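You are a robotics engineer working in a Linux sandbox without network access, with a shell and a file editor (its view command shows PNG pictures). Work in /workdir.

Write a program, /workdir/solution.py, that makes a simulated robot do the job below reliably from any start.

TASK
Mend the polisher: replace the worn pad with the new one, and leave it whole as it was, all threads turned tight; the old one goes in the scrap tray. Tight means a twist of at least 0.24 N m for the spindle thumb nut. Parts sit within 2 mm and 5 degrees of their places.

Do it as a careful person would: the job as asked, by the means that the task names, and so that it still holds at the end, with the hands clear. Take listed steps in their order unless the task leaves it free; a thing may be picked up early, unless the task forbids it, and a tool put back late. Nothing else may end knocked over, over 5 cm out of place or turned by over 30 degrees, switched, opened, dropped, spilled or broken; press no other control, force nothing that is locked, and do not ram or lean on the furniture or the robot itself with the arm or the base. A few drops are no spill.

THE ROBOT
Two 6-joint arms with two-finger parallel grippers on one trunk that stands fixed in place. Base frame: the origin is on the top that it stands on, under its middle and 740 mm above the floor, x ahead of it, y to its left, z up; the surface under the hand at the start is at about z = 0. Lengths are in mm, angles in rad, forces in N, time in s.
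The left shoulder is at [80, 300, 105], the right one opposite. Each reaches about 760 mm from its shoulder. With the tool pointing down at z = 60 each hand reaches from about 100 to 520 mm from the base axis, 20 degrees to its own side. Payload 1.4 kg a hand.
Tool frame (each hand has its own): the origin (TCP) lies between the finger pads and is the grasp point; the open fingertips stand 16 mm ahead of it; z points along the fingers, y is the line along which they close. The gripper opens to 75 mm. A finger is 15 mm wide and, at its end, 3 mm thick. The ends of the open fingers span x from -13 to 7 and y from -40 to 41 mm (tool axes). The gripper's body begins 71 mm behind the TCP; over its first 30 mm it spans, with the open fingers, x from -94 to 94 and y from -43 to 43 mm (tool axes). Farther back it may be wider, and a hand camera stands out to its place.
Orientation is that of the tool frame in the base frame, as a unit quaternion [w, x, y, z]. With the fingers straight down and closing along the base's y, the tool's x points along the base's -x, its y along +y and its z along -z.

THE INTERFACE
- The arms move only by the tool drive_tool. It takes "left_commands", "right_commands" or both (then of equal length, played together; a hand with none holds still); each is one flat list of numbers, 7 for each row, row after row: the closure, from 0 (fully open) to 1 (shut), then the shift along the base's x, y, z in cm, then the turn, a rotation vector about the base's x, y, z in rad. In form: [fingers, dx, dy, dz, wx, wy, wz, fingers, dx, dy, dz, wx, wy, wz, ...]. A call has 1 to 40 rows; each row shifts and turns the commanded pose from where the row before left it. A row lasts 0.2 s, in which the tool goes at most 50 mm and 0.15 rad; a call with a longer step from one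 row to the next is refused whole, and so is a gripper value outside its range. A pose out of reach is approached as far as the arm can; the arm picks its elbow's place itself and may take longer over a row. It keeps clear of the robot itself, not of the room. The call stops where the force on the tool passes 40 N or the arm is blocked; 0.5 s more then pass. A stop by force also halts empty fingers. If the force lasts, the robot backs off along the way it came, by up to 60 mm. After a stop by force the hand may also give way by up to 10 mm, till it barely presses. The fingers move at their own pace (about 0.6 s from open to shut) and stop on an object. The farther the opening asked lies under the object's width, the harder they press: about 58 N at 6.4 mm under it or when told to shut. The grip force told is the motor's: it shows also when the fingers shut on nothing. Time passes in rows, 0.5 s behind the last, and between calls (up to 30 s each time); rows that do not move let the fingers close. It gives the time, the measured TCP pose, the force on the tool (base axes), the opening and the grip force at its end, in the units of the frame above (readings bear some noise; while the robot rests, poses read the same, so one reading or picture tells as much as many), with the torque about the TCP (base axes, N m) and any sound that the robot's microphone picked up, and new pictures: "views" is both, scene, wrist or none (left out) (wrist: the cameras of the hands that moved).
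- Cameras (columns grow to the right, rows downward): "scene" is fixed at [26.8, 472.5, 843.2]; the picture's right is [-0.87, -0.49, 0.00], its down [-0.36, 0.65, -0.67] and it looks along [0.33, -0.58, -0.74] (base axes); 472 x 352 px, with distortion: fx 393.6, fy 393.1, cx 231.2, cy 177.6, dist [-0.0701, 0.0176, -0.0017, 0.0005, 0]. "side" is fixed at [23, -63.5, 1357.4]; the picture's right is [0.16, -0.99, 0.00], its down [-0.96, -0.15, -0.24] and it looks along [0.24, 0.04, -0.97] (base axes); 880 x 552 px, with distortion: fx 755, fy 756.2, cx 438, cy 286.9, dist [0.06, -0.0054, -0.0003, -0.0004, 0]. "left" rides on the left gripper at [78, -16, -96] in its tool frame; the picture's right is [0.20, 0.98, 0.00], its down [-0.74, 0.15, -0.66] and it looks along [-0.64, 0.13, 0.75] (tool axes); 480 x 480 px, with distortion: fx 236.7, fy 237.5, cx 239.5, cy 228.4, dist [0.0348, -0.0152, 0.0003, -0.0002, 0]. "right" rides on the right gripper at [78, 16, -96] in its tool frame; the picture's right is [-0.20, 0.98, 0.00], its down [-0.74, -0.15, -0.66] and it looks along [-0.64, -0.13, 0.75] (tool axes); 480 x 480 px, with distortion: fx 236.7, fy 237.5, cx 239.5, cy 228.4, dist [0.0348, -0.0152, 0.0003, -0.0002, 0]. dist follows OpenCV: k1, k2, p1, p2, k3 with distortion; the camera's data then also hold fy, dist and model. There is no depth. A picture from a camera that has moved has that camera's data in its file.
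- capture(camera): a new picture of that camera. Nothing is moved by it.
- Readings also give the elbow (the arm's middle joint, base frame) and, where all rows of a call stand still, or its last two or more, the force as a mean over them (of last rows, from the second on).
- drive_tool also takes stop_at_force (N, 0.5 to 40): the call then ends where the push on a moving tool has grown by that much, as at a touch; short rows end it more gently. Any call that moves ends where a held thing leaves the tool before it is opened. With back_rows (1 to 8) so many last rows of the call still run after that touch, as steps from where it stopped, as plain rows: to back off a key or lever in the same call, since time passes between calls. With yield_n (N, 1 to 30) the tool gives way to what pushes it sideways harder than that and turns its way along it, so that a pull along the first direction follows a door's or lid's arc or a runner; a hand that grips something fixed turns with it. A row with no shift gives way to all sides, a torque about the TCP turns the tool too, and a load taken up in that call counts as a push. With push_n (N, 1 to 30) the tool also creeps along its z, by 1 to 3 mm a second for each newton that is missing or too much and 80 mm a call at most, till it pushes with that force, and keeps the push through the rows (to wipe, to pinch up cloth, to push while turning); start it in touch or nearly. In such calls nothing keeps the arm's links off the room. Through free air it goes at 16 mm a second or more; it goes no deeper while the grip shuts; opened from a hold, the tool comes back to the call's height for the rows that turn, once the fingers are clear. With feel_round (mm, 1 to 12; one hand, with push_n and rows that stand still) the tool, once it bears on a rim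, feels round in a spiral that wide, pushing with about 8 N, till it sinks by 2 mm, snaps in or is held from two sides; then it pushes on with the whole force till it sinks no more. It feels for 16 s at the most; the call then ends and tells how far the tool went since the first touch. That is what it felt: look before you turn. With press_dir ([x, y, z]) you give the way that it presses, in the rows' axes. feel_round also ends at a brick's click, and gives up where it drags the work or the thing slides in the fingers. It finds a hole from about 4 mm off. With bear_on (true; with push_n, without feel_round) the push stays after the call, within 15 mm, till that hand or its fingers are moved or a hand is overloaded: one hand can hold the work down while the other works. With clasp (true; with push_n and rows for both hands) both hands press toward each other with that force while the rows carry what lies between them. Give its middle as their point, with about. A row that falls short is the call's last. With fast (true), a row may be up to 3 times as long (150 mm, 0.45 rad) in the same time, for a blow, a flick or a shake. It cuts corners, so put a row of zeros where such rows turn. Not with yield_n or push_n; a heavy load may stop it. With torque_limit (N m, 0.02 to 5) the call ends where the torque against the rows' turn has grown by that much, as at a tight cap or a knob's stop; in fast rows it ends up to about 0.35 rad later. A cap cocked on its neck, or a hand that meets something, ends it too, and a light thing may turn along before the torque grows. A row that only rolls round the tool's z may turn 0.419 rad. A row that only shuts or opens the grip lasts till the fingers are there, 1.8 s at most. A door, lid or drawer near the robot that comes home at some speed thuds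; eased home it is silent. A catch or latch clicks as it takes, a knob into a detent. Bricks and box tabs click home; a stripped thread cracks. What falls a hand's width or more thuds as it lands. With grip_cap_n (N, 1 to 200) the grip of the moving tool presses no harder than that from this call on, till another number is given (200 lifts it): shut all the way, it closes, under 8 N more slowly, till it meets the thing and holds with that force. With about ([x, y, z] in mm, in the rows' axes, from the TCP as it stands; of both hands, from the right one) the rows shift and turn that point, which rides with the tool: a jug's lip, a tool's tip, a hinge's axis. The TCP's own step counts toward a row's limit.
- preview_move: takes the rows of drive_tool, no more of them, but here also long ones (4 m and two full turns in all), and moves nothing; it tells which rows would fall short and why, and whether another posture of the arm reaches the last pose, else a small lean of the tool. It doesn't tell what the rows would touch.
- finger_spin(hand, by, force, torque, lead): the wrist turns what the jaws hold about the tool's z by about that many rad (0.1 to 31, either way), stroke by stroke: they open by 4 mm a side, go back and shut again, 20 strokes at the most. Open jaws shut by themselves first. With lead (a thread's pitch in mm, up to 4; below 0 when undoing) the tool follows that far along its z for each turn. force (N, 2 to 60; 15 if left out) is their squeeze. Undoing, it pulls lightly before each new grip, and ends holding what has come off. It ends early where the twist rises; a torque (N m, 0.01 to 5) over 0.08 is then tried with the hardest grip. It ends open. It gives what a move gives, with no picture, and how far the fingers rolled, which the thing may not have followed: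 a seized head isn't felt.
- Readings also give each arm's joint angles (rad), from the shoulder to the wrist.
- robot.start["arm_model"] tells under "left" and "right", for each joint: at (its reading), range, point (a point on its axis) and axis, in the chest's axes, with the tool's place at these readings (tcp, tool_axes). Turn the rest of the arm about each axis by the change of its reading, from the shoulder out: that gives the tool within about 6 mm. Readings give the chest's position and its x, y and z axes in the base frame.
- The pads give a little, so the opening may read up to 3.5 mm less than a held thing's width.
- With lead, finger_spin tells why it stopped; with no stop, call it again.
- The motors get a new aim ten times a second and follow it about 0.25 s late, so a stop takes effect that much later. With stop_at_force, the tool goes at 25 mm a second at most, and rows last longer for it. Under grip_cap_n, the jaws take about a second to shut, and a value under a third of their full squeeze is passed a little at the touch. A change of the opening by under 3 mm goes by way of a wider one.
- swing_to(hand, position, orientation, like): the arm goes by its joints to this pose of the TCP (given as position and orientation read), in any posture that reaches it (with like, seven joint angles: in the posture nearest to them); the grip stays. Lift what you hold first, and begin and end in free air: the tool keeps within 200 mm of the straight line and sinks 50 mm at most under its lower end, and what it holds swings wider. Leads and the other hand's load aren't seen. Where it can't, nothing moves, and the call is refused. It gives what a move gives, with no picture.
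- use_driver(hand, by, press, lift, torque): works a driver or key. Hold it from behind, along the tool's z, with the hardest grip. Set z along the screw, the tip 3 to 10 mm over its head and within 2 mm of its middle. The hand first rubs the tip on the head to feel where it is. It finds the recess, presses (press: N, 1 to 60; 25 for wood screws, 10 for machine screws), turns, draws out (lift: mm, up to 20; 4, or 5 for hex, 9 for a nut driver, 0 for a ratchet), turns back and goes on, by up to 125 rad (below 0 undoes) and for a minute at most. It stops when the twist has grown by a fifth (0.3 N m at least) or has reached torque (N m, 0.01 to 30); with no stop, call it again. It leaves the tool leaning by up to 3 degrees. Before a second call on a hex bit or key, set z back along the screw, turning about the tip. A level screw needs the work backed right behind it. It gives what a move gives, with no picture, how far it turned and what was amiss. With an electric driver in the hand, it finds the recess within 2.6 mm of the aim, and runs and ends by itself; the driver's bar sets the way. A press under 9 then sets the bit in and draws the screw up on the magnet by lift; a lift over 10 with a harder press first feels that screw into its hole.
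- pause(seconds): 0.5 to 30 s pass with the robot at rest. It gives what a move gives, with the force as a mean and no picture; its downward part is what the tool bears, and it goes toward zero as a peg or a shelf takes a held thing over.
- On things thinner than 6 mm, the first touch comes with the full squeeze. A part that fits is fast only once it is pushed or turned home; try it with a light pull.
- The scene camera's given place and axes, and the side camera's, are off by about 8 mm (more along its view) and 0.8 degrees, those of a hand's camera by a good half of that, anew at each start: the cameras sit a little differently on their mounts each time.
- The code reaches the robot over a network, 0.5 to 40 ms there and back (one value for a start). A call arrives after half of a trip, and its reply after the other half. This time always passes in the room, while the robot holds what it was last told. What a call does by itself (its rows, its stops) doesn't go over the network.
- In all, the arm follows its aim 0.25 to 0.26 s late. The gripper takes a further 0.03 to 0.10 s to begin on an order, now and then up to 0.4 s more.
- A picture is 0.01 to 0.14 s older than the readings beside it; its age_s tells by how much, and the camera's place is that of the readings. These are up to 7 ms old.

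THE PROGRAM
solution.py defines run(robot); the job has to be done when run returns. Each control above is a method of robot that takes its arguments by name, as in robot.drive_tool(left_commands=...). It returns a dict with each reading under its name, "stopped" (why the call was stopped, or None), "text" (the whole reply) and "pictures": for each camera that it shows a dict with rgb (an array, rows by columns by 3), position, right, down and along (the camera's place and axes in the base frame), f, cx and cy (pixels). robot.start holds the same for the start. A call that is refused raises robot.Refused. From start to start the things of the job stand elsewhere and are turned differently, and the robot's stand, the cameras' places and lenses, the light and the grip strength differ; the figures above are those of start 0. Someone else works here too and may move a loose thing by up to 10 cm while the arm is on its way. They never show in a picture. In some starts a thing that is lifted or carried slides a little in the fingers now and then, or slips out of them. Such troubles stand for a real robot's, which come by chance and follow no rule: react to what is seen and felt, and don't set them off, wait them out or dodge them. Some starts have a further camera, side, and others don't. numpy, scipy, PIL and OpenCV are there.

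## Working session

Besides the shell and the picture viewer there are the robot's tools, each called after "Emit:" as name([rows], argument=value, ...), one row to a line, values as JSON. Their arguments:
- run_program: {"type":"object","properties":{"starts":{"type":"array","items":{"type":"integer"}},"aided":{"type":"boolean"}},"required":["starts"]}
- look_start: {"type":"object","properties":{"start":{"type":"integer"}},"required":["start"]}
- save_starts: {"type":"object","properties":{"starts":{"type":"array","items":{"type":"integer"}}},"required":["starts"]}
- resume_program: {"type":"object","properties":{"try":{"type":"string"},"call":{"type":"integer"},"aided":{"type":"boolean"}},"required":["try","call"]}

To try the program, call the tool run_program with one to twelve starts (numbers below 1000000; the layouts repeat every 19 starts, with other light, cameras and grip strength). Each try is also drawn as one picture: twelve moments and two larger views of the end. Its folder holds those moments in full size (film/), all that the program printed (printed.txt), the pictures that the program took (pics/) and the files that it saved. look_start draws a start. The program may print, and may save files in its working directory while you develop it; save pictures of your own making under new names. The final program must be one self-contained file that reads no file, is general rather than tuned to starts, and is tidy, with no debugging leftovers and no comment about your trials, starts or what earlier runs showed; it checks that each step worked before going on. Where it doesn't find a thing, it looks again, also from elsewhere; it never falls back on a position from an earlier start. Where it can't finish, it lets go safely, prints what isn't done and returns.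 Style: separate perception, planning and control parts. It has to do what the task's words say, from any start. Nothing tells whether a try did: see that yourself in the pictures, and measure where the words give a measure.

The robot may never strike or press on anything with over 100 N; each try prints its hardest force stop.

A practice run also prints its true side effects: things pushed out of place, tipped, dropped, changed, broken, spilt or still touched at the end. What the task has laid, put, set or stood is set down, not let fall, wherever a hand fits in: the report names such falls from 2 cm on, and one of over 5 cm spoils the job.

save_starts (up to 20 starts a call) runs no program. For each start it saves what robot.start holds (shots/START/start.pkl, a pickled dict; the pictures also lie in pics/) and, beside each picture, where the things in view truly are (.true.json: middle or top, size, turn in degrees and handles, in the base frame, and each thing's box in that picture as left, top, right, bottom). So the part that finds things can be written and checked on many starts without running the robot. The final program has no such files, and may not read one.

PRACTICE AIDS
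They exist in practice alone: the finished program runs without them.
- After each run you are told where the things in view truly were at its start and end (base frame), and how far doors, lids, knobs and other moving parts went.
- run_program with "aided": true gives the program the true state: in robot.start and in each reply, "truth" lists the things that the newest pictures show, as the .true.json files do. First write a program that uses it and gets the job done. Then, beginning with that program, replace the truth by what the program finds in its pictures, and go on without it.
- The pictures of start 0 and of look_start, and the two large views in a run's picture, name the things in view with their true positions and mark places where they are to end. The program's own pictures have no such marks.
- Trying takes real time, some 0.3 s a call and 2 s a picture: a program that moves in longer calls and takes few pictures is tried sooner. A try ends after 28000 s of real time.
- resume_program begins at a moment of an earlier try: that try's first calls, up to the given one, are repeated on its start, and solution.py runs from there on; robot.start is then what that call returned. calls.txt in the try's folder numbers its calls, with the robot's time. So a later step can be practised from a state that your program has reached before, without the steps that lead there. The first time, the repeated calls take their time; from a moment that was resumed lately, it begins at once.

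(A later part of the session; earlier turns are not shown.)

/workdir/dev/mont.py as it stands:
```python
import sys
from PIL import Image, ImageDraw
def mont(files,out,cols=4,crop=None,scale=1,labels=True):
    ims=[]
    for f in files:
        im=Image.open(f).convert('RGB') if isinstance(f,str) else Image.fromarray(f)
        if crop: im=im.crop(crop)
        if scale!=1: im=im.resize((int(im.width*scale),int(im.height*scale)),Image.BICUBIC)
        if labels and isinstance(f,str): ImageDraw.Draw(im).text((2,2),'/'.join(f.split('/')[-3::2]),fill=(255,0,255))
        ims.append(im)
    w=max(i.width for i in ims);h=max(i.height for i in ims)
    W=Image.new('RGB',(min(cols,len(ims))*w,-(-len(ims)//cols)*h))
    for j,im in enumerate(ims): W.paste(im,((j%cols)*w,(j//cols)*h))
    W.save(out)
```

Emit:
resume_program(try="004_start1", call=107, aided=true)

```text
start 1: the program ran to its end; ended at 250 s after 63 calls; force stops 1, the hardest at 40 N; side effects: none; picture: runs/006_start1/film.png
truly, at the start (base frame, mm): spindle polisher middle [171.0, 17.0, 58.0], turned -91.0 degrees; new pad middle [143.0, -131.0, 21.0], turned -91.0 degrees; clamp flange middle [171.0, 17.0, 97.0], turned -91.0 degrees; spindle thumb nut middle [171.0, 17.0, 109.0], turned -91.0 degrees; worn pad middle [171.0, 17.0, 81.0], turned -91.0 degrees; scrap top [315.0, 160.0, 4.0], turned -90.0 degrees; red plug middle [230.0, -290.0, 7.0], turned 90.0 degrees; yellow plug middle [230.0, -355.0, 7.0], turned 90.0 degrees; scrap tray middle [315.0, 160.0, 15.0], turned -90.0 degrees; blue plug middle [230.0, -420.0, 7.0], turned 90.0 degrees; pad board middle [143.0, -131.0, 4.0], turned -91.0 degrees; polisher leaflet middle [497.0, -72.0, 303.0], turned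 -90.0 degrees; wiring chart middle [491.0, -520.0, 303.0], turned -90.0 degrees
truly, at the end (base frame, mm): spindle polisher middle [171.0, 17.0, 58.0], turned -91.0 degrees; new pad middle [143.0, -131.0, 21.0], turned -91.0 degrees; clamp flange middle [250.0, -137.0, 5.0], turned -121.0 degrees; spindle thumb nut middle [263.0, -73.0, 7.0], turned -145.0 degrees; worn pad middle [289.0, -6.0, 13.0], turned -110.0 degrees; scrap top [315.0, 160.0, 4.0], turned -90.0 degrees; pad board middle [143.0, -131.0, 4.0], turned -91.0 degrees; scrap tray middle [315.0, 160.0, 15.0], turned -90.0 degrees; red plug middle [230.0, -290.0, 7.0], turned 90.0 degrees; yellow plug middle [230.0, -355.0, 7.0], turned 90.0 degrees; blue plug middle [230.0, -420.0, 7.0], turned 90.0 degrees; polisher leaflet middle [497.0, -72.0, 303.0], turned -90.0 degrees
ed; the commanded pose now lies on the row's line, as far along as the tool got
   pad_touch [('w pad', [143.0, -131.0, 21.0], 0), ('lange', [250.0, -137.0, 5.0], 0), ('b nut', [263.0, -73.0, 7.0], 0), ('n pad', [289.0, -6.0, 30.0], 0)]
open t=242.5 p=[287.3, -3.2, 38.2] tilt=[-0.1  -0.05] F=[-0.9, -0.4, -0.1] M=[0.03, -0.02, 0.0] w=75.0 g=0.1 q=[0.916, 0.604, 0.0, 1.382, 1.157, 1.569, -0.003] stop=None
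rel t=243.4 p=[287.2, -3.5, 78.3] tilt=[-0.36 -0.31] F=[2.3, 5.0, 0.4] M=[0.05, 0.0, 0.03] w=75.0 g=0.0 q=[0.916, 0.593, 0.0, 1.239, 1.316, 1.569, -0.005] stop=None
   pad_down [('w pad', [143.0, -131.0, 21.0], 0), ('lange', [250.0, -137.0, 5.0], 0), ('b nut', [263.0, -73.0, 7.0], 0), ('n pad', [289.0, -6.0, 13.0], 0)]
rel t=244.5 p=[287.7, -3.0, 95.6] tilt=[-0.77  0.  ] F=[-0.7, -0.1, 0.1] M=[0.02, -0.04, -0.01] w=75.0 g=0.0 q=[0.913, 0.597, 0.0, 1.166, 1.388, 1.56, -0.007] stop=stopped in row 3 (right hand): the force on the tool passed its limit at 40 N (the readings are from after the stop); the commanded pose is now the measured one
rel t=246.0 p=[166.5, 21.4, 148.9] tilt=[-0.15 -0.39] F=[-1.3, -6.7, -3.5] M=[0.06, 0.04, -0.01] w=75.0 g=0.0 q=[1.25, 0.457, 0.0, 1.166, 1.525, 1.571, 0.014] stop=None
   bare [('w pad', [143.0, -131.0, 21.0], 0), ('lange', [250.0, -137.0, 5.0], 0), ('b nut', [263.0, -73.0, 7.0], 0), ('n pad', [289.0, -6.0, 13.0], 0)]
rel t=246.8 p=[168.5, 21.7, 117.1] tilt=[0.09 0.07] F=[1.8, 8.0, 3.2] M=[-0.08, 0.0, -0.06] w=75.0 g=0.0 q=[1.244, 0.435, 0.0, 1.325, 1.381, 1.571, 0.009] stop=None
   bare2 [('w pad', [143.0, -131.0, 21.0], 0), ('lange', [250.0, -137.0, 5.0], 0), ('b nut', [263.0, -73.0, 7.0], 0), ('n pad', [289.0, -6.0, 13.0], 0)]
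rel t=247.6 p=[168.4, 19.1, 140.7] tilt=[0.03 0.16] F=[-1.1, -0.4, -2.1] M=[0.03, -0.01, 0.02] w=75.0 g=0.1 q=[1.243, 0.433, 0.0, 1.236, 1.471, 1.571, 0.009] stop=None
rel t=249.2 p=[144.2, -128.9, 143.4] tilt=[0.21 0.29] F=[-0.6, 3.7, 1.0] M=[0.07, 0.01, -0.06] w=75.0 g=0.1 q=[1.136, -0.145, 0.0, 1.885, 1.396, 1.573, -0.098] stop=None
   new0 [('w pad', [143.0, -131.0, 21.0], 0), ('lange', [250.0, -137.0, 5.0], 0), ('b nut', [263.0, -73.0, 7.0], 0), ('n pad', [289.0, -6.0, 13.0], 0)]
rel t=250.4 p=[143.2, -128.5, 73.2] tilt=[ 0.07 -0.09] F=[0.5, 0.8, 2.2] M=[0.0, 0.0, 0.07] w=75.0 g=0.1 q=[1.141, -0.12, 0.0, 2.145, 1.119, 1.573, -0.094] stop=None
   new1 [('w pad', [143.0, -131.0, 21.0], 0), ('lange', [250.0, -137.0, 5.0], 0), ('b nut', [263.0, -73.0, 7.0], 0), ('n pad', [289.0, -6.0, 13.0], 0)]
```

```bash
cd /workdir; cut -c1-210 runs/006_start1/printed.txt | sed 's/ q=\[[^]]*\]//' | head -90; python - <<'EOF'
import sys,pickle; sys.path.insert(0,'dev')
from mont import mont
from PIL import Image, ImageDraw
import numpy as np
L=[(t,o) for t,h,o in pickle.load(open('runs/006_start1/log.pkl','rb')) if 'right' in o.get('pictures',{})]
ims=[]
for t,o in L:
    im=Image.fromarray(o['pictures']['right']['rgb']);ImageDraw.Draw(im).text((2,2),t,fill=(255,0,255));ims.append(np.array(im))
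print(len(ims))
mont(ims[:12],'pics/m.png',4);mont(ims[12:],'pics/m2.png',4)
EOF
```

```text
lift t=203.0 p=[170.4, 21.4, 157.9] tilt=[-0.66 -1.5 ] F=[-1.1, -5.2, -3.9] M=[0.03, -0.04, 0.01] w=30.4 g=28.8 stop=None
   nutup [('w pad', [143.0, -131.0, 21.0], 0), ('lange', [171.0, 17.0, 98.0], 0), ('b nut', [170.0, 18.0, 146.0], 2), ('n pad', [171.0, 17.0, 81.0], 0)]
rel t=206.4 p=[259.3, -68.4, 151.5] tilt=[-0.51  0.02] F=[1.6, 3.4, 1.4] M=[-0.04, 0.04, 0.04] w=30.4 g=28.6 stop=None
   nutcarry [('w pad', [143.0, -131.0, 21.0], 0), ('lange', [171.0, 17.0, 98.0], 0), ('b nut', [259.0, -69.0, 142.0], 2), ('n pad', [171.0, 17.0, 81.0], 0)]
rel t=207.8 p=[263.1, -66.6, 37.5] tilt=[0.31 0.14] F=[1.4, 2.3, 1.0] M=[-0.06, 0.04, 0.03] w=30.4 g=28.2 stop=None
   nutlow [('w pad', [143.0, -131.0, 21.0], 0), ('lange', [171.0, 17.0, 98.0], 0), ('b nut', [264.0, -69.0, 28.0], 2), ('n pad', [171.0, 17.0, 81.0], 0)]
touch t=210.2 p=[262.1, -70.5, 18.4] tilt=[ 0.05 -0.1 ] F=[-0.7, -0.2, 0.0] M=[-0.06, 0.05, -0.01] w=30.4 g=28.6 stop=stopped in row 9 (right hand): the force on
   nuttouch [('w pad', [143.0, -131.0, 21.0], 0), ('lange', [171.0, 17.0, 98.0], 0), ('b nut', [263.0, -73.0, 9.0], 2), ('n pad', [171.0, 17.0, 81.0], 0)]
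open t=211.6 p=[268.6, -76.2, 19.5] tilt=[ 0.94 -0.96] F=[2.3, -1.2, 1.3] M=[0.11, 0.16, 0.0] w=60.2 g=0.0 stop=None
rel t=212.6 p=[264.6, -72.3, 55.2] tilt=[ 0.69 -0.69] F=[-0.6, -1.2, -2.2] M=[0.02, -0.13, 0.05] w=60.5 g=0.1 stop=None
   nutdown [('w pad', [143.0, -131.0, 21.0], 0), ('lange', [171.0, 17.0, 98.0], 0), ('b nut', [263.0, -73.0, 7.0], 0), ('n pad', [171.0, 17.0, 81.0], 0)]
rel t=213.8 p=[262.5, -70.9, 152.9] tilt=[-0.23  0.52] F=[-3.3, -3.6, -3.9] M=[0.05, -0.06, -0.02] w=60.5 g=0.0 stop=None
   nutfar [('w pad', [143.0, -131.0, 21.0], 0), ('lange', [171.0, 17.0, 98.0], 0), ('b nut', [263.0, -73.0, 7.0], 0), ('n pad', [171.0, 17.0, 81.0], 0)]
rel t=215.2 p=[165.5, 23.7, 153.3] tilt=[-0.01  0.41] F=[-2.2, -6.8, -3.5] M=[0.07, 0.0, 0.06] w=60.5 g=0.0 stop=None
rel t=215.9 p=[169.0, 20.7, 138.9] tilt=[-0.4  -0.43] F=[1.0, 5.1, 2.5] M=[-0.04, 0.0, -0.02] w=60.5 g=0.0 stop=None
   flange [('w pad', [143.0, -131.0, 21.0], 0), ('lange', [171.0, 17.0, 98.0], 0), ('b nut', [263.0, -73.0, 7.0], 0), ('n pad', [171.0, 17.0, 81.0], 0)]
rel t=216.7 p=[169.1, 20.8, 110.6] tilt=[ 0.13 -0.19] F=[0.5, 2.9, 2.2] M=[-0.03, 0.07, -0.02] w=60.5 g=0.1 stop=None
rel t=217.5 p=[169.0, 19.6, 111.9] tilt=[0.19 0.13] F=[-0.2, 2.1, 1.3] M=[0.02, 0.0, 0.01] w=60.5 g=0.0 stop=None
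   flange_low [('w pad', [143.0, -131.0, 21.0], 0), ('lange', [171.0, 17.0, 98.0], 0), ('b nut', [263.0, -73.0, 7.0], 0), ('n pad', [171.0, 17.0, 81.0], 0)]
grip t=219.7 p=[169.5, 19.4, 113.0] tilt=[0.4  0.42] F=[0.5, 1.0, 0.2] M=[0.0, 0.0, -0.01] w=34.7 g=19.3 stop=None
   flange_grip [('w pad', [143.0, -131.0, 21.0], 0), ('lange', [171.0, 17.0, 98.0], 0), ('b nut', [263.0, -73.0, 7.0], 0), ('n pad', [172.0, 16.0, 81.0], 0)]
lift t=221.1 p=[168.9, 20.7, 151.5] tilt=[0.4  0.42] F=[-0.9, -4.5, -1.8] M=[0.06, -0.05, 0.03] w=34.7 g=19.9 stop=None
   flange_up [('w pad', [143.0, -131.0, 21.0], 0), ('lange', [172.0, 19.0, 136.0], 0), ('b nut', [263.0, -73.0, 7.0], 0), ('n pad', [172.0, 16.0, 81.0], 0)]
rel t=222.9 p=[250.3, -136.1, 150.8] tilt=[-0.39 -0.27] F=[2.5, 3.8, 2.5] M=[-0.01, 0.02, -0.05] w=34.7 g=18.8 stop=None
rel t=224.2 p=[249.5, -134.2, 37.3] tilt=[0.46 0.41] F=[0.6, -0.2, 1.3] M=[-0.04, 0.03, -0.03] w=34.7 g=20.1 stop=None
   fl_low [('w pad', [143.0, -131.0, 21.0], 0), ('lange', [251.0, -136.0, 25.0], 0), ('b nut', [263.0, -73.0, 7.0], 0), ('n pad', [172.0, 16.0, 81.0], 0)]
touch t=226.6 p=[249.0, -134.7, 17.4] tilt=[0.24 0.33] F=[-0.4, -0.7, 0.4] M=[-0.06, -0.01, -0.02] w=34.7 g=19.0 stop=stopped in row 9 (right hand): the force o
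   fl_touch [('w pad', [143.0, -131.0, 21.0], 0), ('lange', [250.0, -137.0, 5.0], 0), ('b nut', [263.0, -73.0, 7.0], 0), ('n pad', [172.0, 16.0, 81.0], 0)]
open t=227.6 p=[249.2, -134.4, 17.3] tilt=[0.35 0.37] F=[-0.4, 0.5, 0.9] M=[0.0, 0.0, -0.03] w=74.6 g=0.1 stop=None
rel t=228.6 p=[249.3, -135.4, 56.4] tilt=[0.07 0.15] F=[-0.2, 0.4, -1.4] M=[0.04, -0.02, -0.04] w=74.6 g=0.1 stop=None
   fl_down [('w pad', [143.0, -131.0, 21.0], 0), ('lange', [250.0, -137.0, 5.0], 0), ('b nut', [263.0, -73.0, 7.0], 0), ('n pad', [172.0, 16.0, 81.0], 0)]
rel t=229.8 p=[249.9, -131.6, 151.6] tilt=[0.35 0.37] F=[-1.5, -2.0, -2.0] M=[0.08, -0.03, 0.06] w=74.6 g=0.1 stop=None
   fl_far [('w pad', [143.0, -131.0, 21.0], 0), ('lange', [250.0, -137.0, 5.0], 0), ('b nut', [263.0, -73.0, 7.0], 0), ('n pad', [172.0, 16.0, 81.0], 0)]
rel t=231.4 p=[168.6, 18.8, 151.0] tilt=[-0.05 -0.32] F=[-2.2, -7.7, -4.2] M=[0.05, -0.01, 0.0] w=74.6 g=0.0 stop=None
rel t=232.1 p=[169.5, 19.8, 131.1] tilt=[-0.18 -0.55] F=[1.0, 3.4, 1.4] M=[-0.02, -0.02, -0.03] w=74.6 g=0.0 stop=None
   pad [('w pad', [143.0, -131.0, 21.0], 0), ('lange', [250.0, -137.0, 5.0], 0), ('b nut', [263.0, -73.0, 7.0], 0), ('n pad', [172.0, 16.0, 81.0], 0)]
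rel t=233.1 p=[168.2, 21.0, 90.3] tilt=[0.15 0.39] F=[0.7, 0.8, 1.3] M=[-0.06, 0.02, 0.02] w=74.6 g=0.2 stop=None
rel t=233.9 p=[167.7, 19.3, 88.5] tilt=[0. 0.] F=[1.5, 1.4, 0.9] M=[0.01, -0.01, -0.04] w=74.6 g=0.0 stop=None
   pad_low [('w pad', [143.0, -131.0, 21.0], 0), ('lange', [250.0, -137.0, 5.0], 0), ('b nut', [263.0, -73.0, 7.0], 0), ('n pad', [172.0, 16.0, 81.0], 0)]
grip t=236.1 p=[168.2, 19.9, 89.4] tilt=[0.03 0.16] F=[0.3, -1.0, 0.2] M=[-0.01, 0.03, 0.0] w=51.2 g=18.5 stop=None
   pad_grip [('w pad', [143.0, -131.0, 21.0], 0), ('lange', [250.0, -137.0, 5.0], 0), ('b nut', [263.0, -73.0, 7.0], 0), ('n pad', [171.0, 17.0, 81.0], 0)]
lift t=237.8 p=[169.6, 21.9, 149.6] tilt=[0.21 0.29] F=[0.4, -2.8, -0.7] M=[0.0, -0.03, 0.01] w=51.2 g=18.2 stop=None
   pad_up [('w pad', [143.0, -131.0, 21.0], 0), ('lange', [250.0, -137.0, 5.0], 0), ('b nut', [263.0, -73.0, 7.0], 0), ('n pad', [172.0, 20.0, 141.0], 0)]
rel t=239.1 p=[227.7, 10.9, 147.6] tilt=[0.32 0.59] F=[-2.1, -3.2, -3.1] M=[0.03, -0.02, -0.01] w=51.2 g=17.8 stop=None
   pad_carry [('w pad', [143.0, -131.0, 21.0], 0), ('lange', [250.0, -137.0, 5.0], 0), ('b nut', [263.0, -73.0, 7.0], 0), ('n pad', [229.0, 10.0, 139.0], 1)]
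rel t=240.5 p=[287.3, -2.8, 39.3] tilt=[-0.1   0.21] F=[-2.9, -4.8, -0.8] M=[-0.04, -0.01, 0.04] w=51.2 g=18.3 stop=None
   pad_low [('w pad', [143.0, -131.0, 21.0], 0), ('lange', [250.0, -137.0, 5.0], 0), ('b nut', [263.0, -73.0, 7.0], 0), ('n pad', [288.0, -6.0, 32.0], 0)]
touch t=241.5 p=[286.9, -3.0, 37.8] tilt=[-0.1  -0.05] F=[0.1, 1.0, 0.7] M=[0.0, 0.02, -0.02] w=51.2 g=18.1 stop=stopped in row 2 (right hand): the force on th
   pad_touch [('w pad', [143.0, -131.0, 21.0], 0), ('lange', [250.0, -137.0, 5.0], 0), ('b nut', [263.0, -73.0, 7.0], 0), ('n pad', [289.0, -6.0, 30.0], 0)]
open t=242.5 p=[287.3, -3.2, 38.2] tilt=[-0.1  -0.05] F=[-0.9, -0.4, -0.1] M=[0.03, -0.02, 0.0] w=75.0 g=0.1 stop=None
rel t=243.4 p=[287.2, -3.5, 78.3] tilt=[-0.36 -0.31] F=[2.3, 5.0, 0.4] M=[0.05, 0.0, 0.03] w=75.0 g=0.0 stop=None
   pad_down [('w pad', [143.0, -131.0, 21.0], 0), ('lange', [250.0, -137.0, 5.0], 0), ('b nut', [263.0, -73.0, 7.0], 0), ('n pad', [289.0, -6.0, 13.0], 0)]
rel t=244.5 p=[287.7, -3.0, 95.6] tilt=[-0.77  0.  ] F=[-0.7, -0.1, 0.1] M=[0.02, -0.04, -0.01] w=75.0 g=0.0 stop=stopped in row 3 (right hand): the force on th
rel t=246.0 p=[166.5, 21.4, 148.9] tilt=[-0.15 -0.39] F=[-1.3, -6.7, -3.5] M=[0.06, 0.04, -0.01] w=75.0 g=0.0 stop=None
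   bare [('w pad', [143.0, -131.0, 21.0], 0), ('lange', [250.0, -137.0, 5.0], 0), ('b nut', [263.0, -73.0, 7.0], 0), ('n pad', [289.0, -6.0, 13.0], 0)]
rel t=246.8 p=[168.5, 21.7, 117.1] tilt=[0.09 0.07] F=[1.8, 8.0, 3.2] M=[-0.08, 0.0, -0.06] w=75.0 g=0.0 stop=None
   bare2 [('w pad', [143.0, -131.0, 21.0], 0), ('lange', [250.0, -137.0, 5.0], 0), ('b nut', [263.0, -73.0, 7.0], 0), ('n pad', [289.0, -6.0, 13.0], 0)]
rel t=247.6 p=[168.4, 19.1, 140.7] tilt=[0.03 0.16] F=[-1.1, -0.4, -2.1] M=[0.03, -0.01, 0.02] w=75.0 g=0.1 stop=None
rel t=249.2 p=[144.2, -128.9, 143.4] tilt=[0.21 0.29] F=[-0.6, 3.7, 1.0] M=[0.07, 0.01, -0.06] w=75.0 g=0.1 stop=None
   new0 [('w pad', [143.0, -131.0, 21.0], 0), ('lange', [250.0, -137.0, 5.0], 0), ('b nut', [263.0, -73.0, 7.0], 0), ('n pad', [289.0, -6.0, 13.0], 0)]
rel t=250.4 p=[143.2, -128.5, 73.2] tilt=[ 0.07 -0.09] F=[0.5, 0.8, 2.2] M=[0.0, 0.0, 0.07] w=75.0 g=0.1 stop=None
   new1 [('w pad', [143.0, -131.0, 21.0], 0), ('lange', [250.0, -137.0, 5.0], 0), ('b nut', [263.0, -73.0, 7.0], 0), ('n pad', [289.0, -6.0, 13.0], 0)]
26
```

View /workdir/pics/m.png

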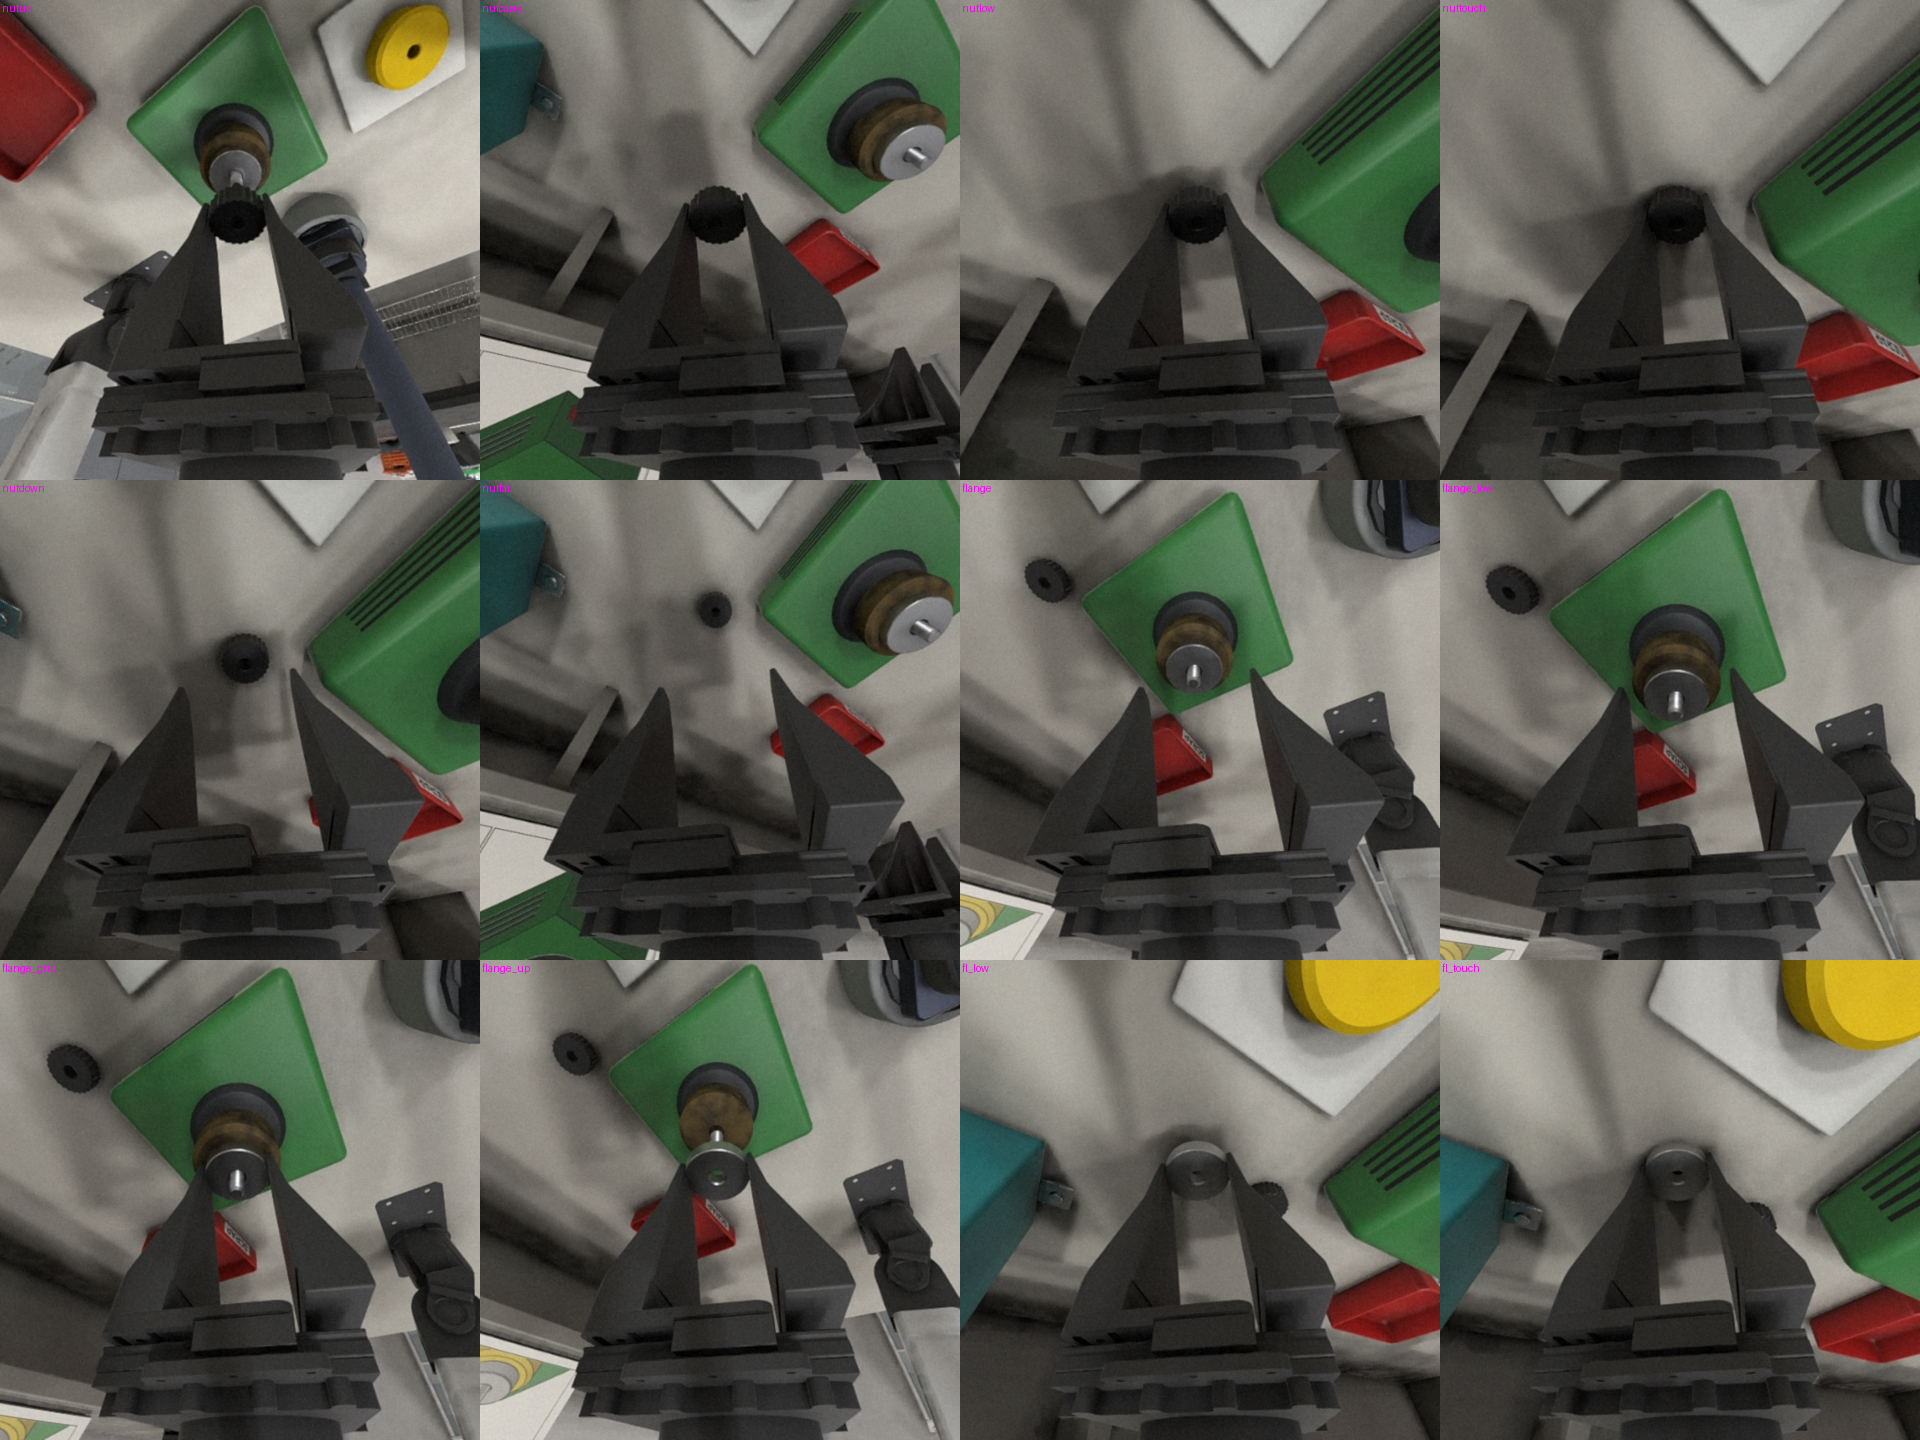

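View /workdir/pics/m2.png

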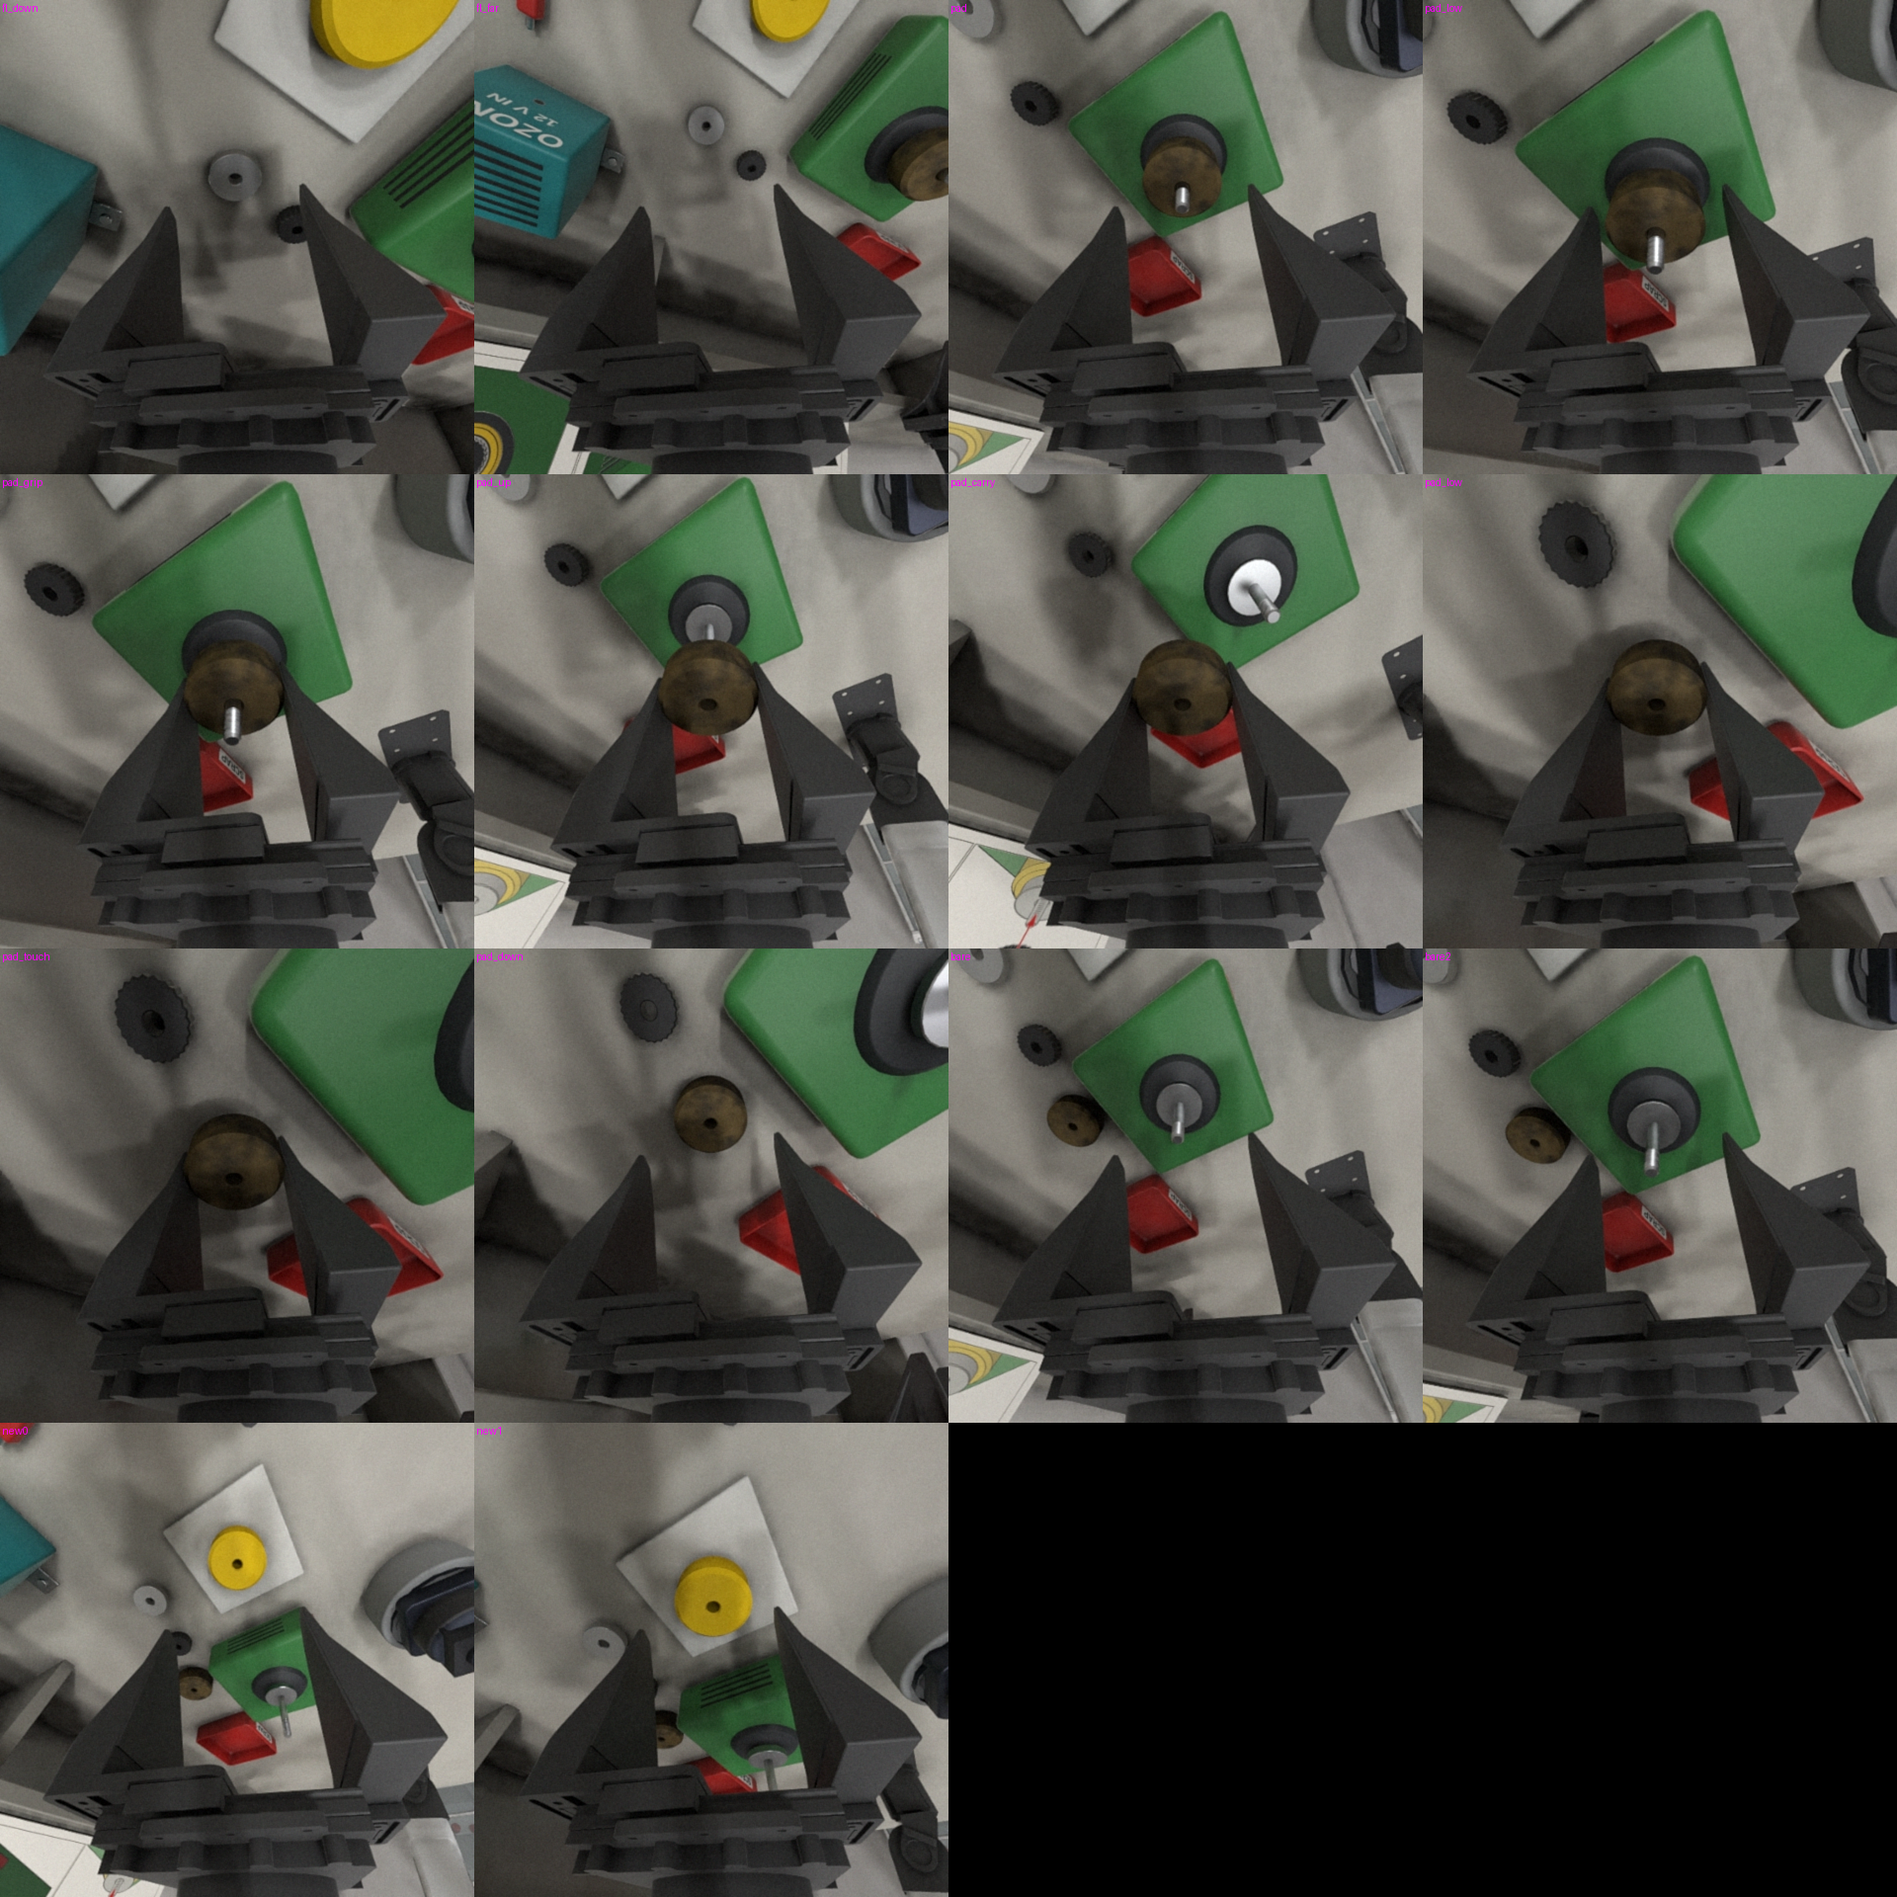

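```bash
cd /workdir
python - <<'EOF'
import sys,pickle; sys.path.insert(0,'dev')
from mont import mont
import numpy as np,cv2
L={t:o for t,h,o in pickle.load(open('runs/006_start1/log.pkl','rb')) if 'right' in o.get('pictures',{})}
ims=[]
for t,(x,y) in (('nutup',(237,195)),('nutcarry',(237,215)),('flange_up',(237,195)),('flange_low',(237,205)),('pad_carry',(310,110)),('pad_grip',(237,220)),('new1',(242,175)),('fl_down',(237,180))):
    a=L[t]['pictures']['right']['rgb'][y-58:y+58,x-58:x+58]
    ims.append(cv2.resize((255*(a/255.)**.6).astype(np.uint8),None,fx=4,fy=4,interpolation=cv2.INTER_CUBIC))
mont(ims,'pics/m.png',4)
st=pickle.load(open('shots/1/start.pkl','rb'))
for k,v in st['arm_model']['right'].items(): print(k,v)
print([ (np.round(pickle.load(open(f'shots/{i}/start.pkl','rb'))['left_position']),np.round(pickle.load(open(f'shots/{i}/start.pkl','rb'))['right_position'])) for i in (1,2,7,11,13,16)])
EOF
```

```text
at [0.19687, 0.08273, 0.0, 1.74341, 1.34006, 1.56661, 0.19722]
range [[-2.58309, 3.01942], [-1.53589, 2.05949], [0.0, 0.0], [0.03491, 3.05433], [-1.53589, 1.53589], [0.03491, 3.10669], [-2.05949, 2.05949]]
point [[60.0, -300.0, -40.9], [79.6, -296.1, 0.0], [79.6, -296.1, 0.0], [101.0, -291.8, 263.1], [348.4, -242.5, 259.3], [385.3, -235.1, 184.3], [345.7, -242.9, 150.0]]
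axis [[0.0, 0.0, 1.0], [-0.1955, 0.9807, 0.0], [0.0, 0.0, 0.0], [-0.1955, 0.9807, 0.0], [-0.1955, 0.9807, 0.0], [-0.9804, -0.1955, 0.0247], [-0.025, -0.0007, -0.9997]]
slides [False, False, False, False, False, False, False]
tcp [298.4, -243.0, 20.2]
tool_axes [[-0.9997, 0.0005, 0.025], [0.0004, 1.0, -0.0007], [-0.025, -0.0007, -0.9997]]
[(array([307., 298., 125.]), array([ 299., -243.,  125.])), (array([298., 243., 135.]), array([ 298., -243.,  125.])), (array([308., 297., 122.]), array([ 305., -298.,  127.])), (array([294., 376., 147.]), array([ 238., -462.,  175.])), (array([305., 298., 136.]), array([ 306., -297.,  126.])), (array([396., 297., 121.]), array([ 398., -298.,  123.]))]
```

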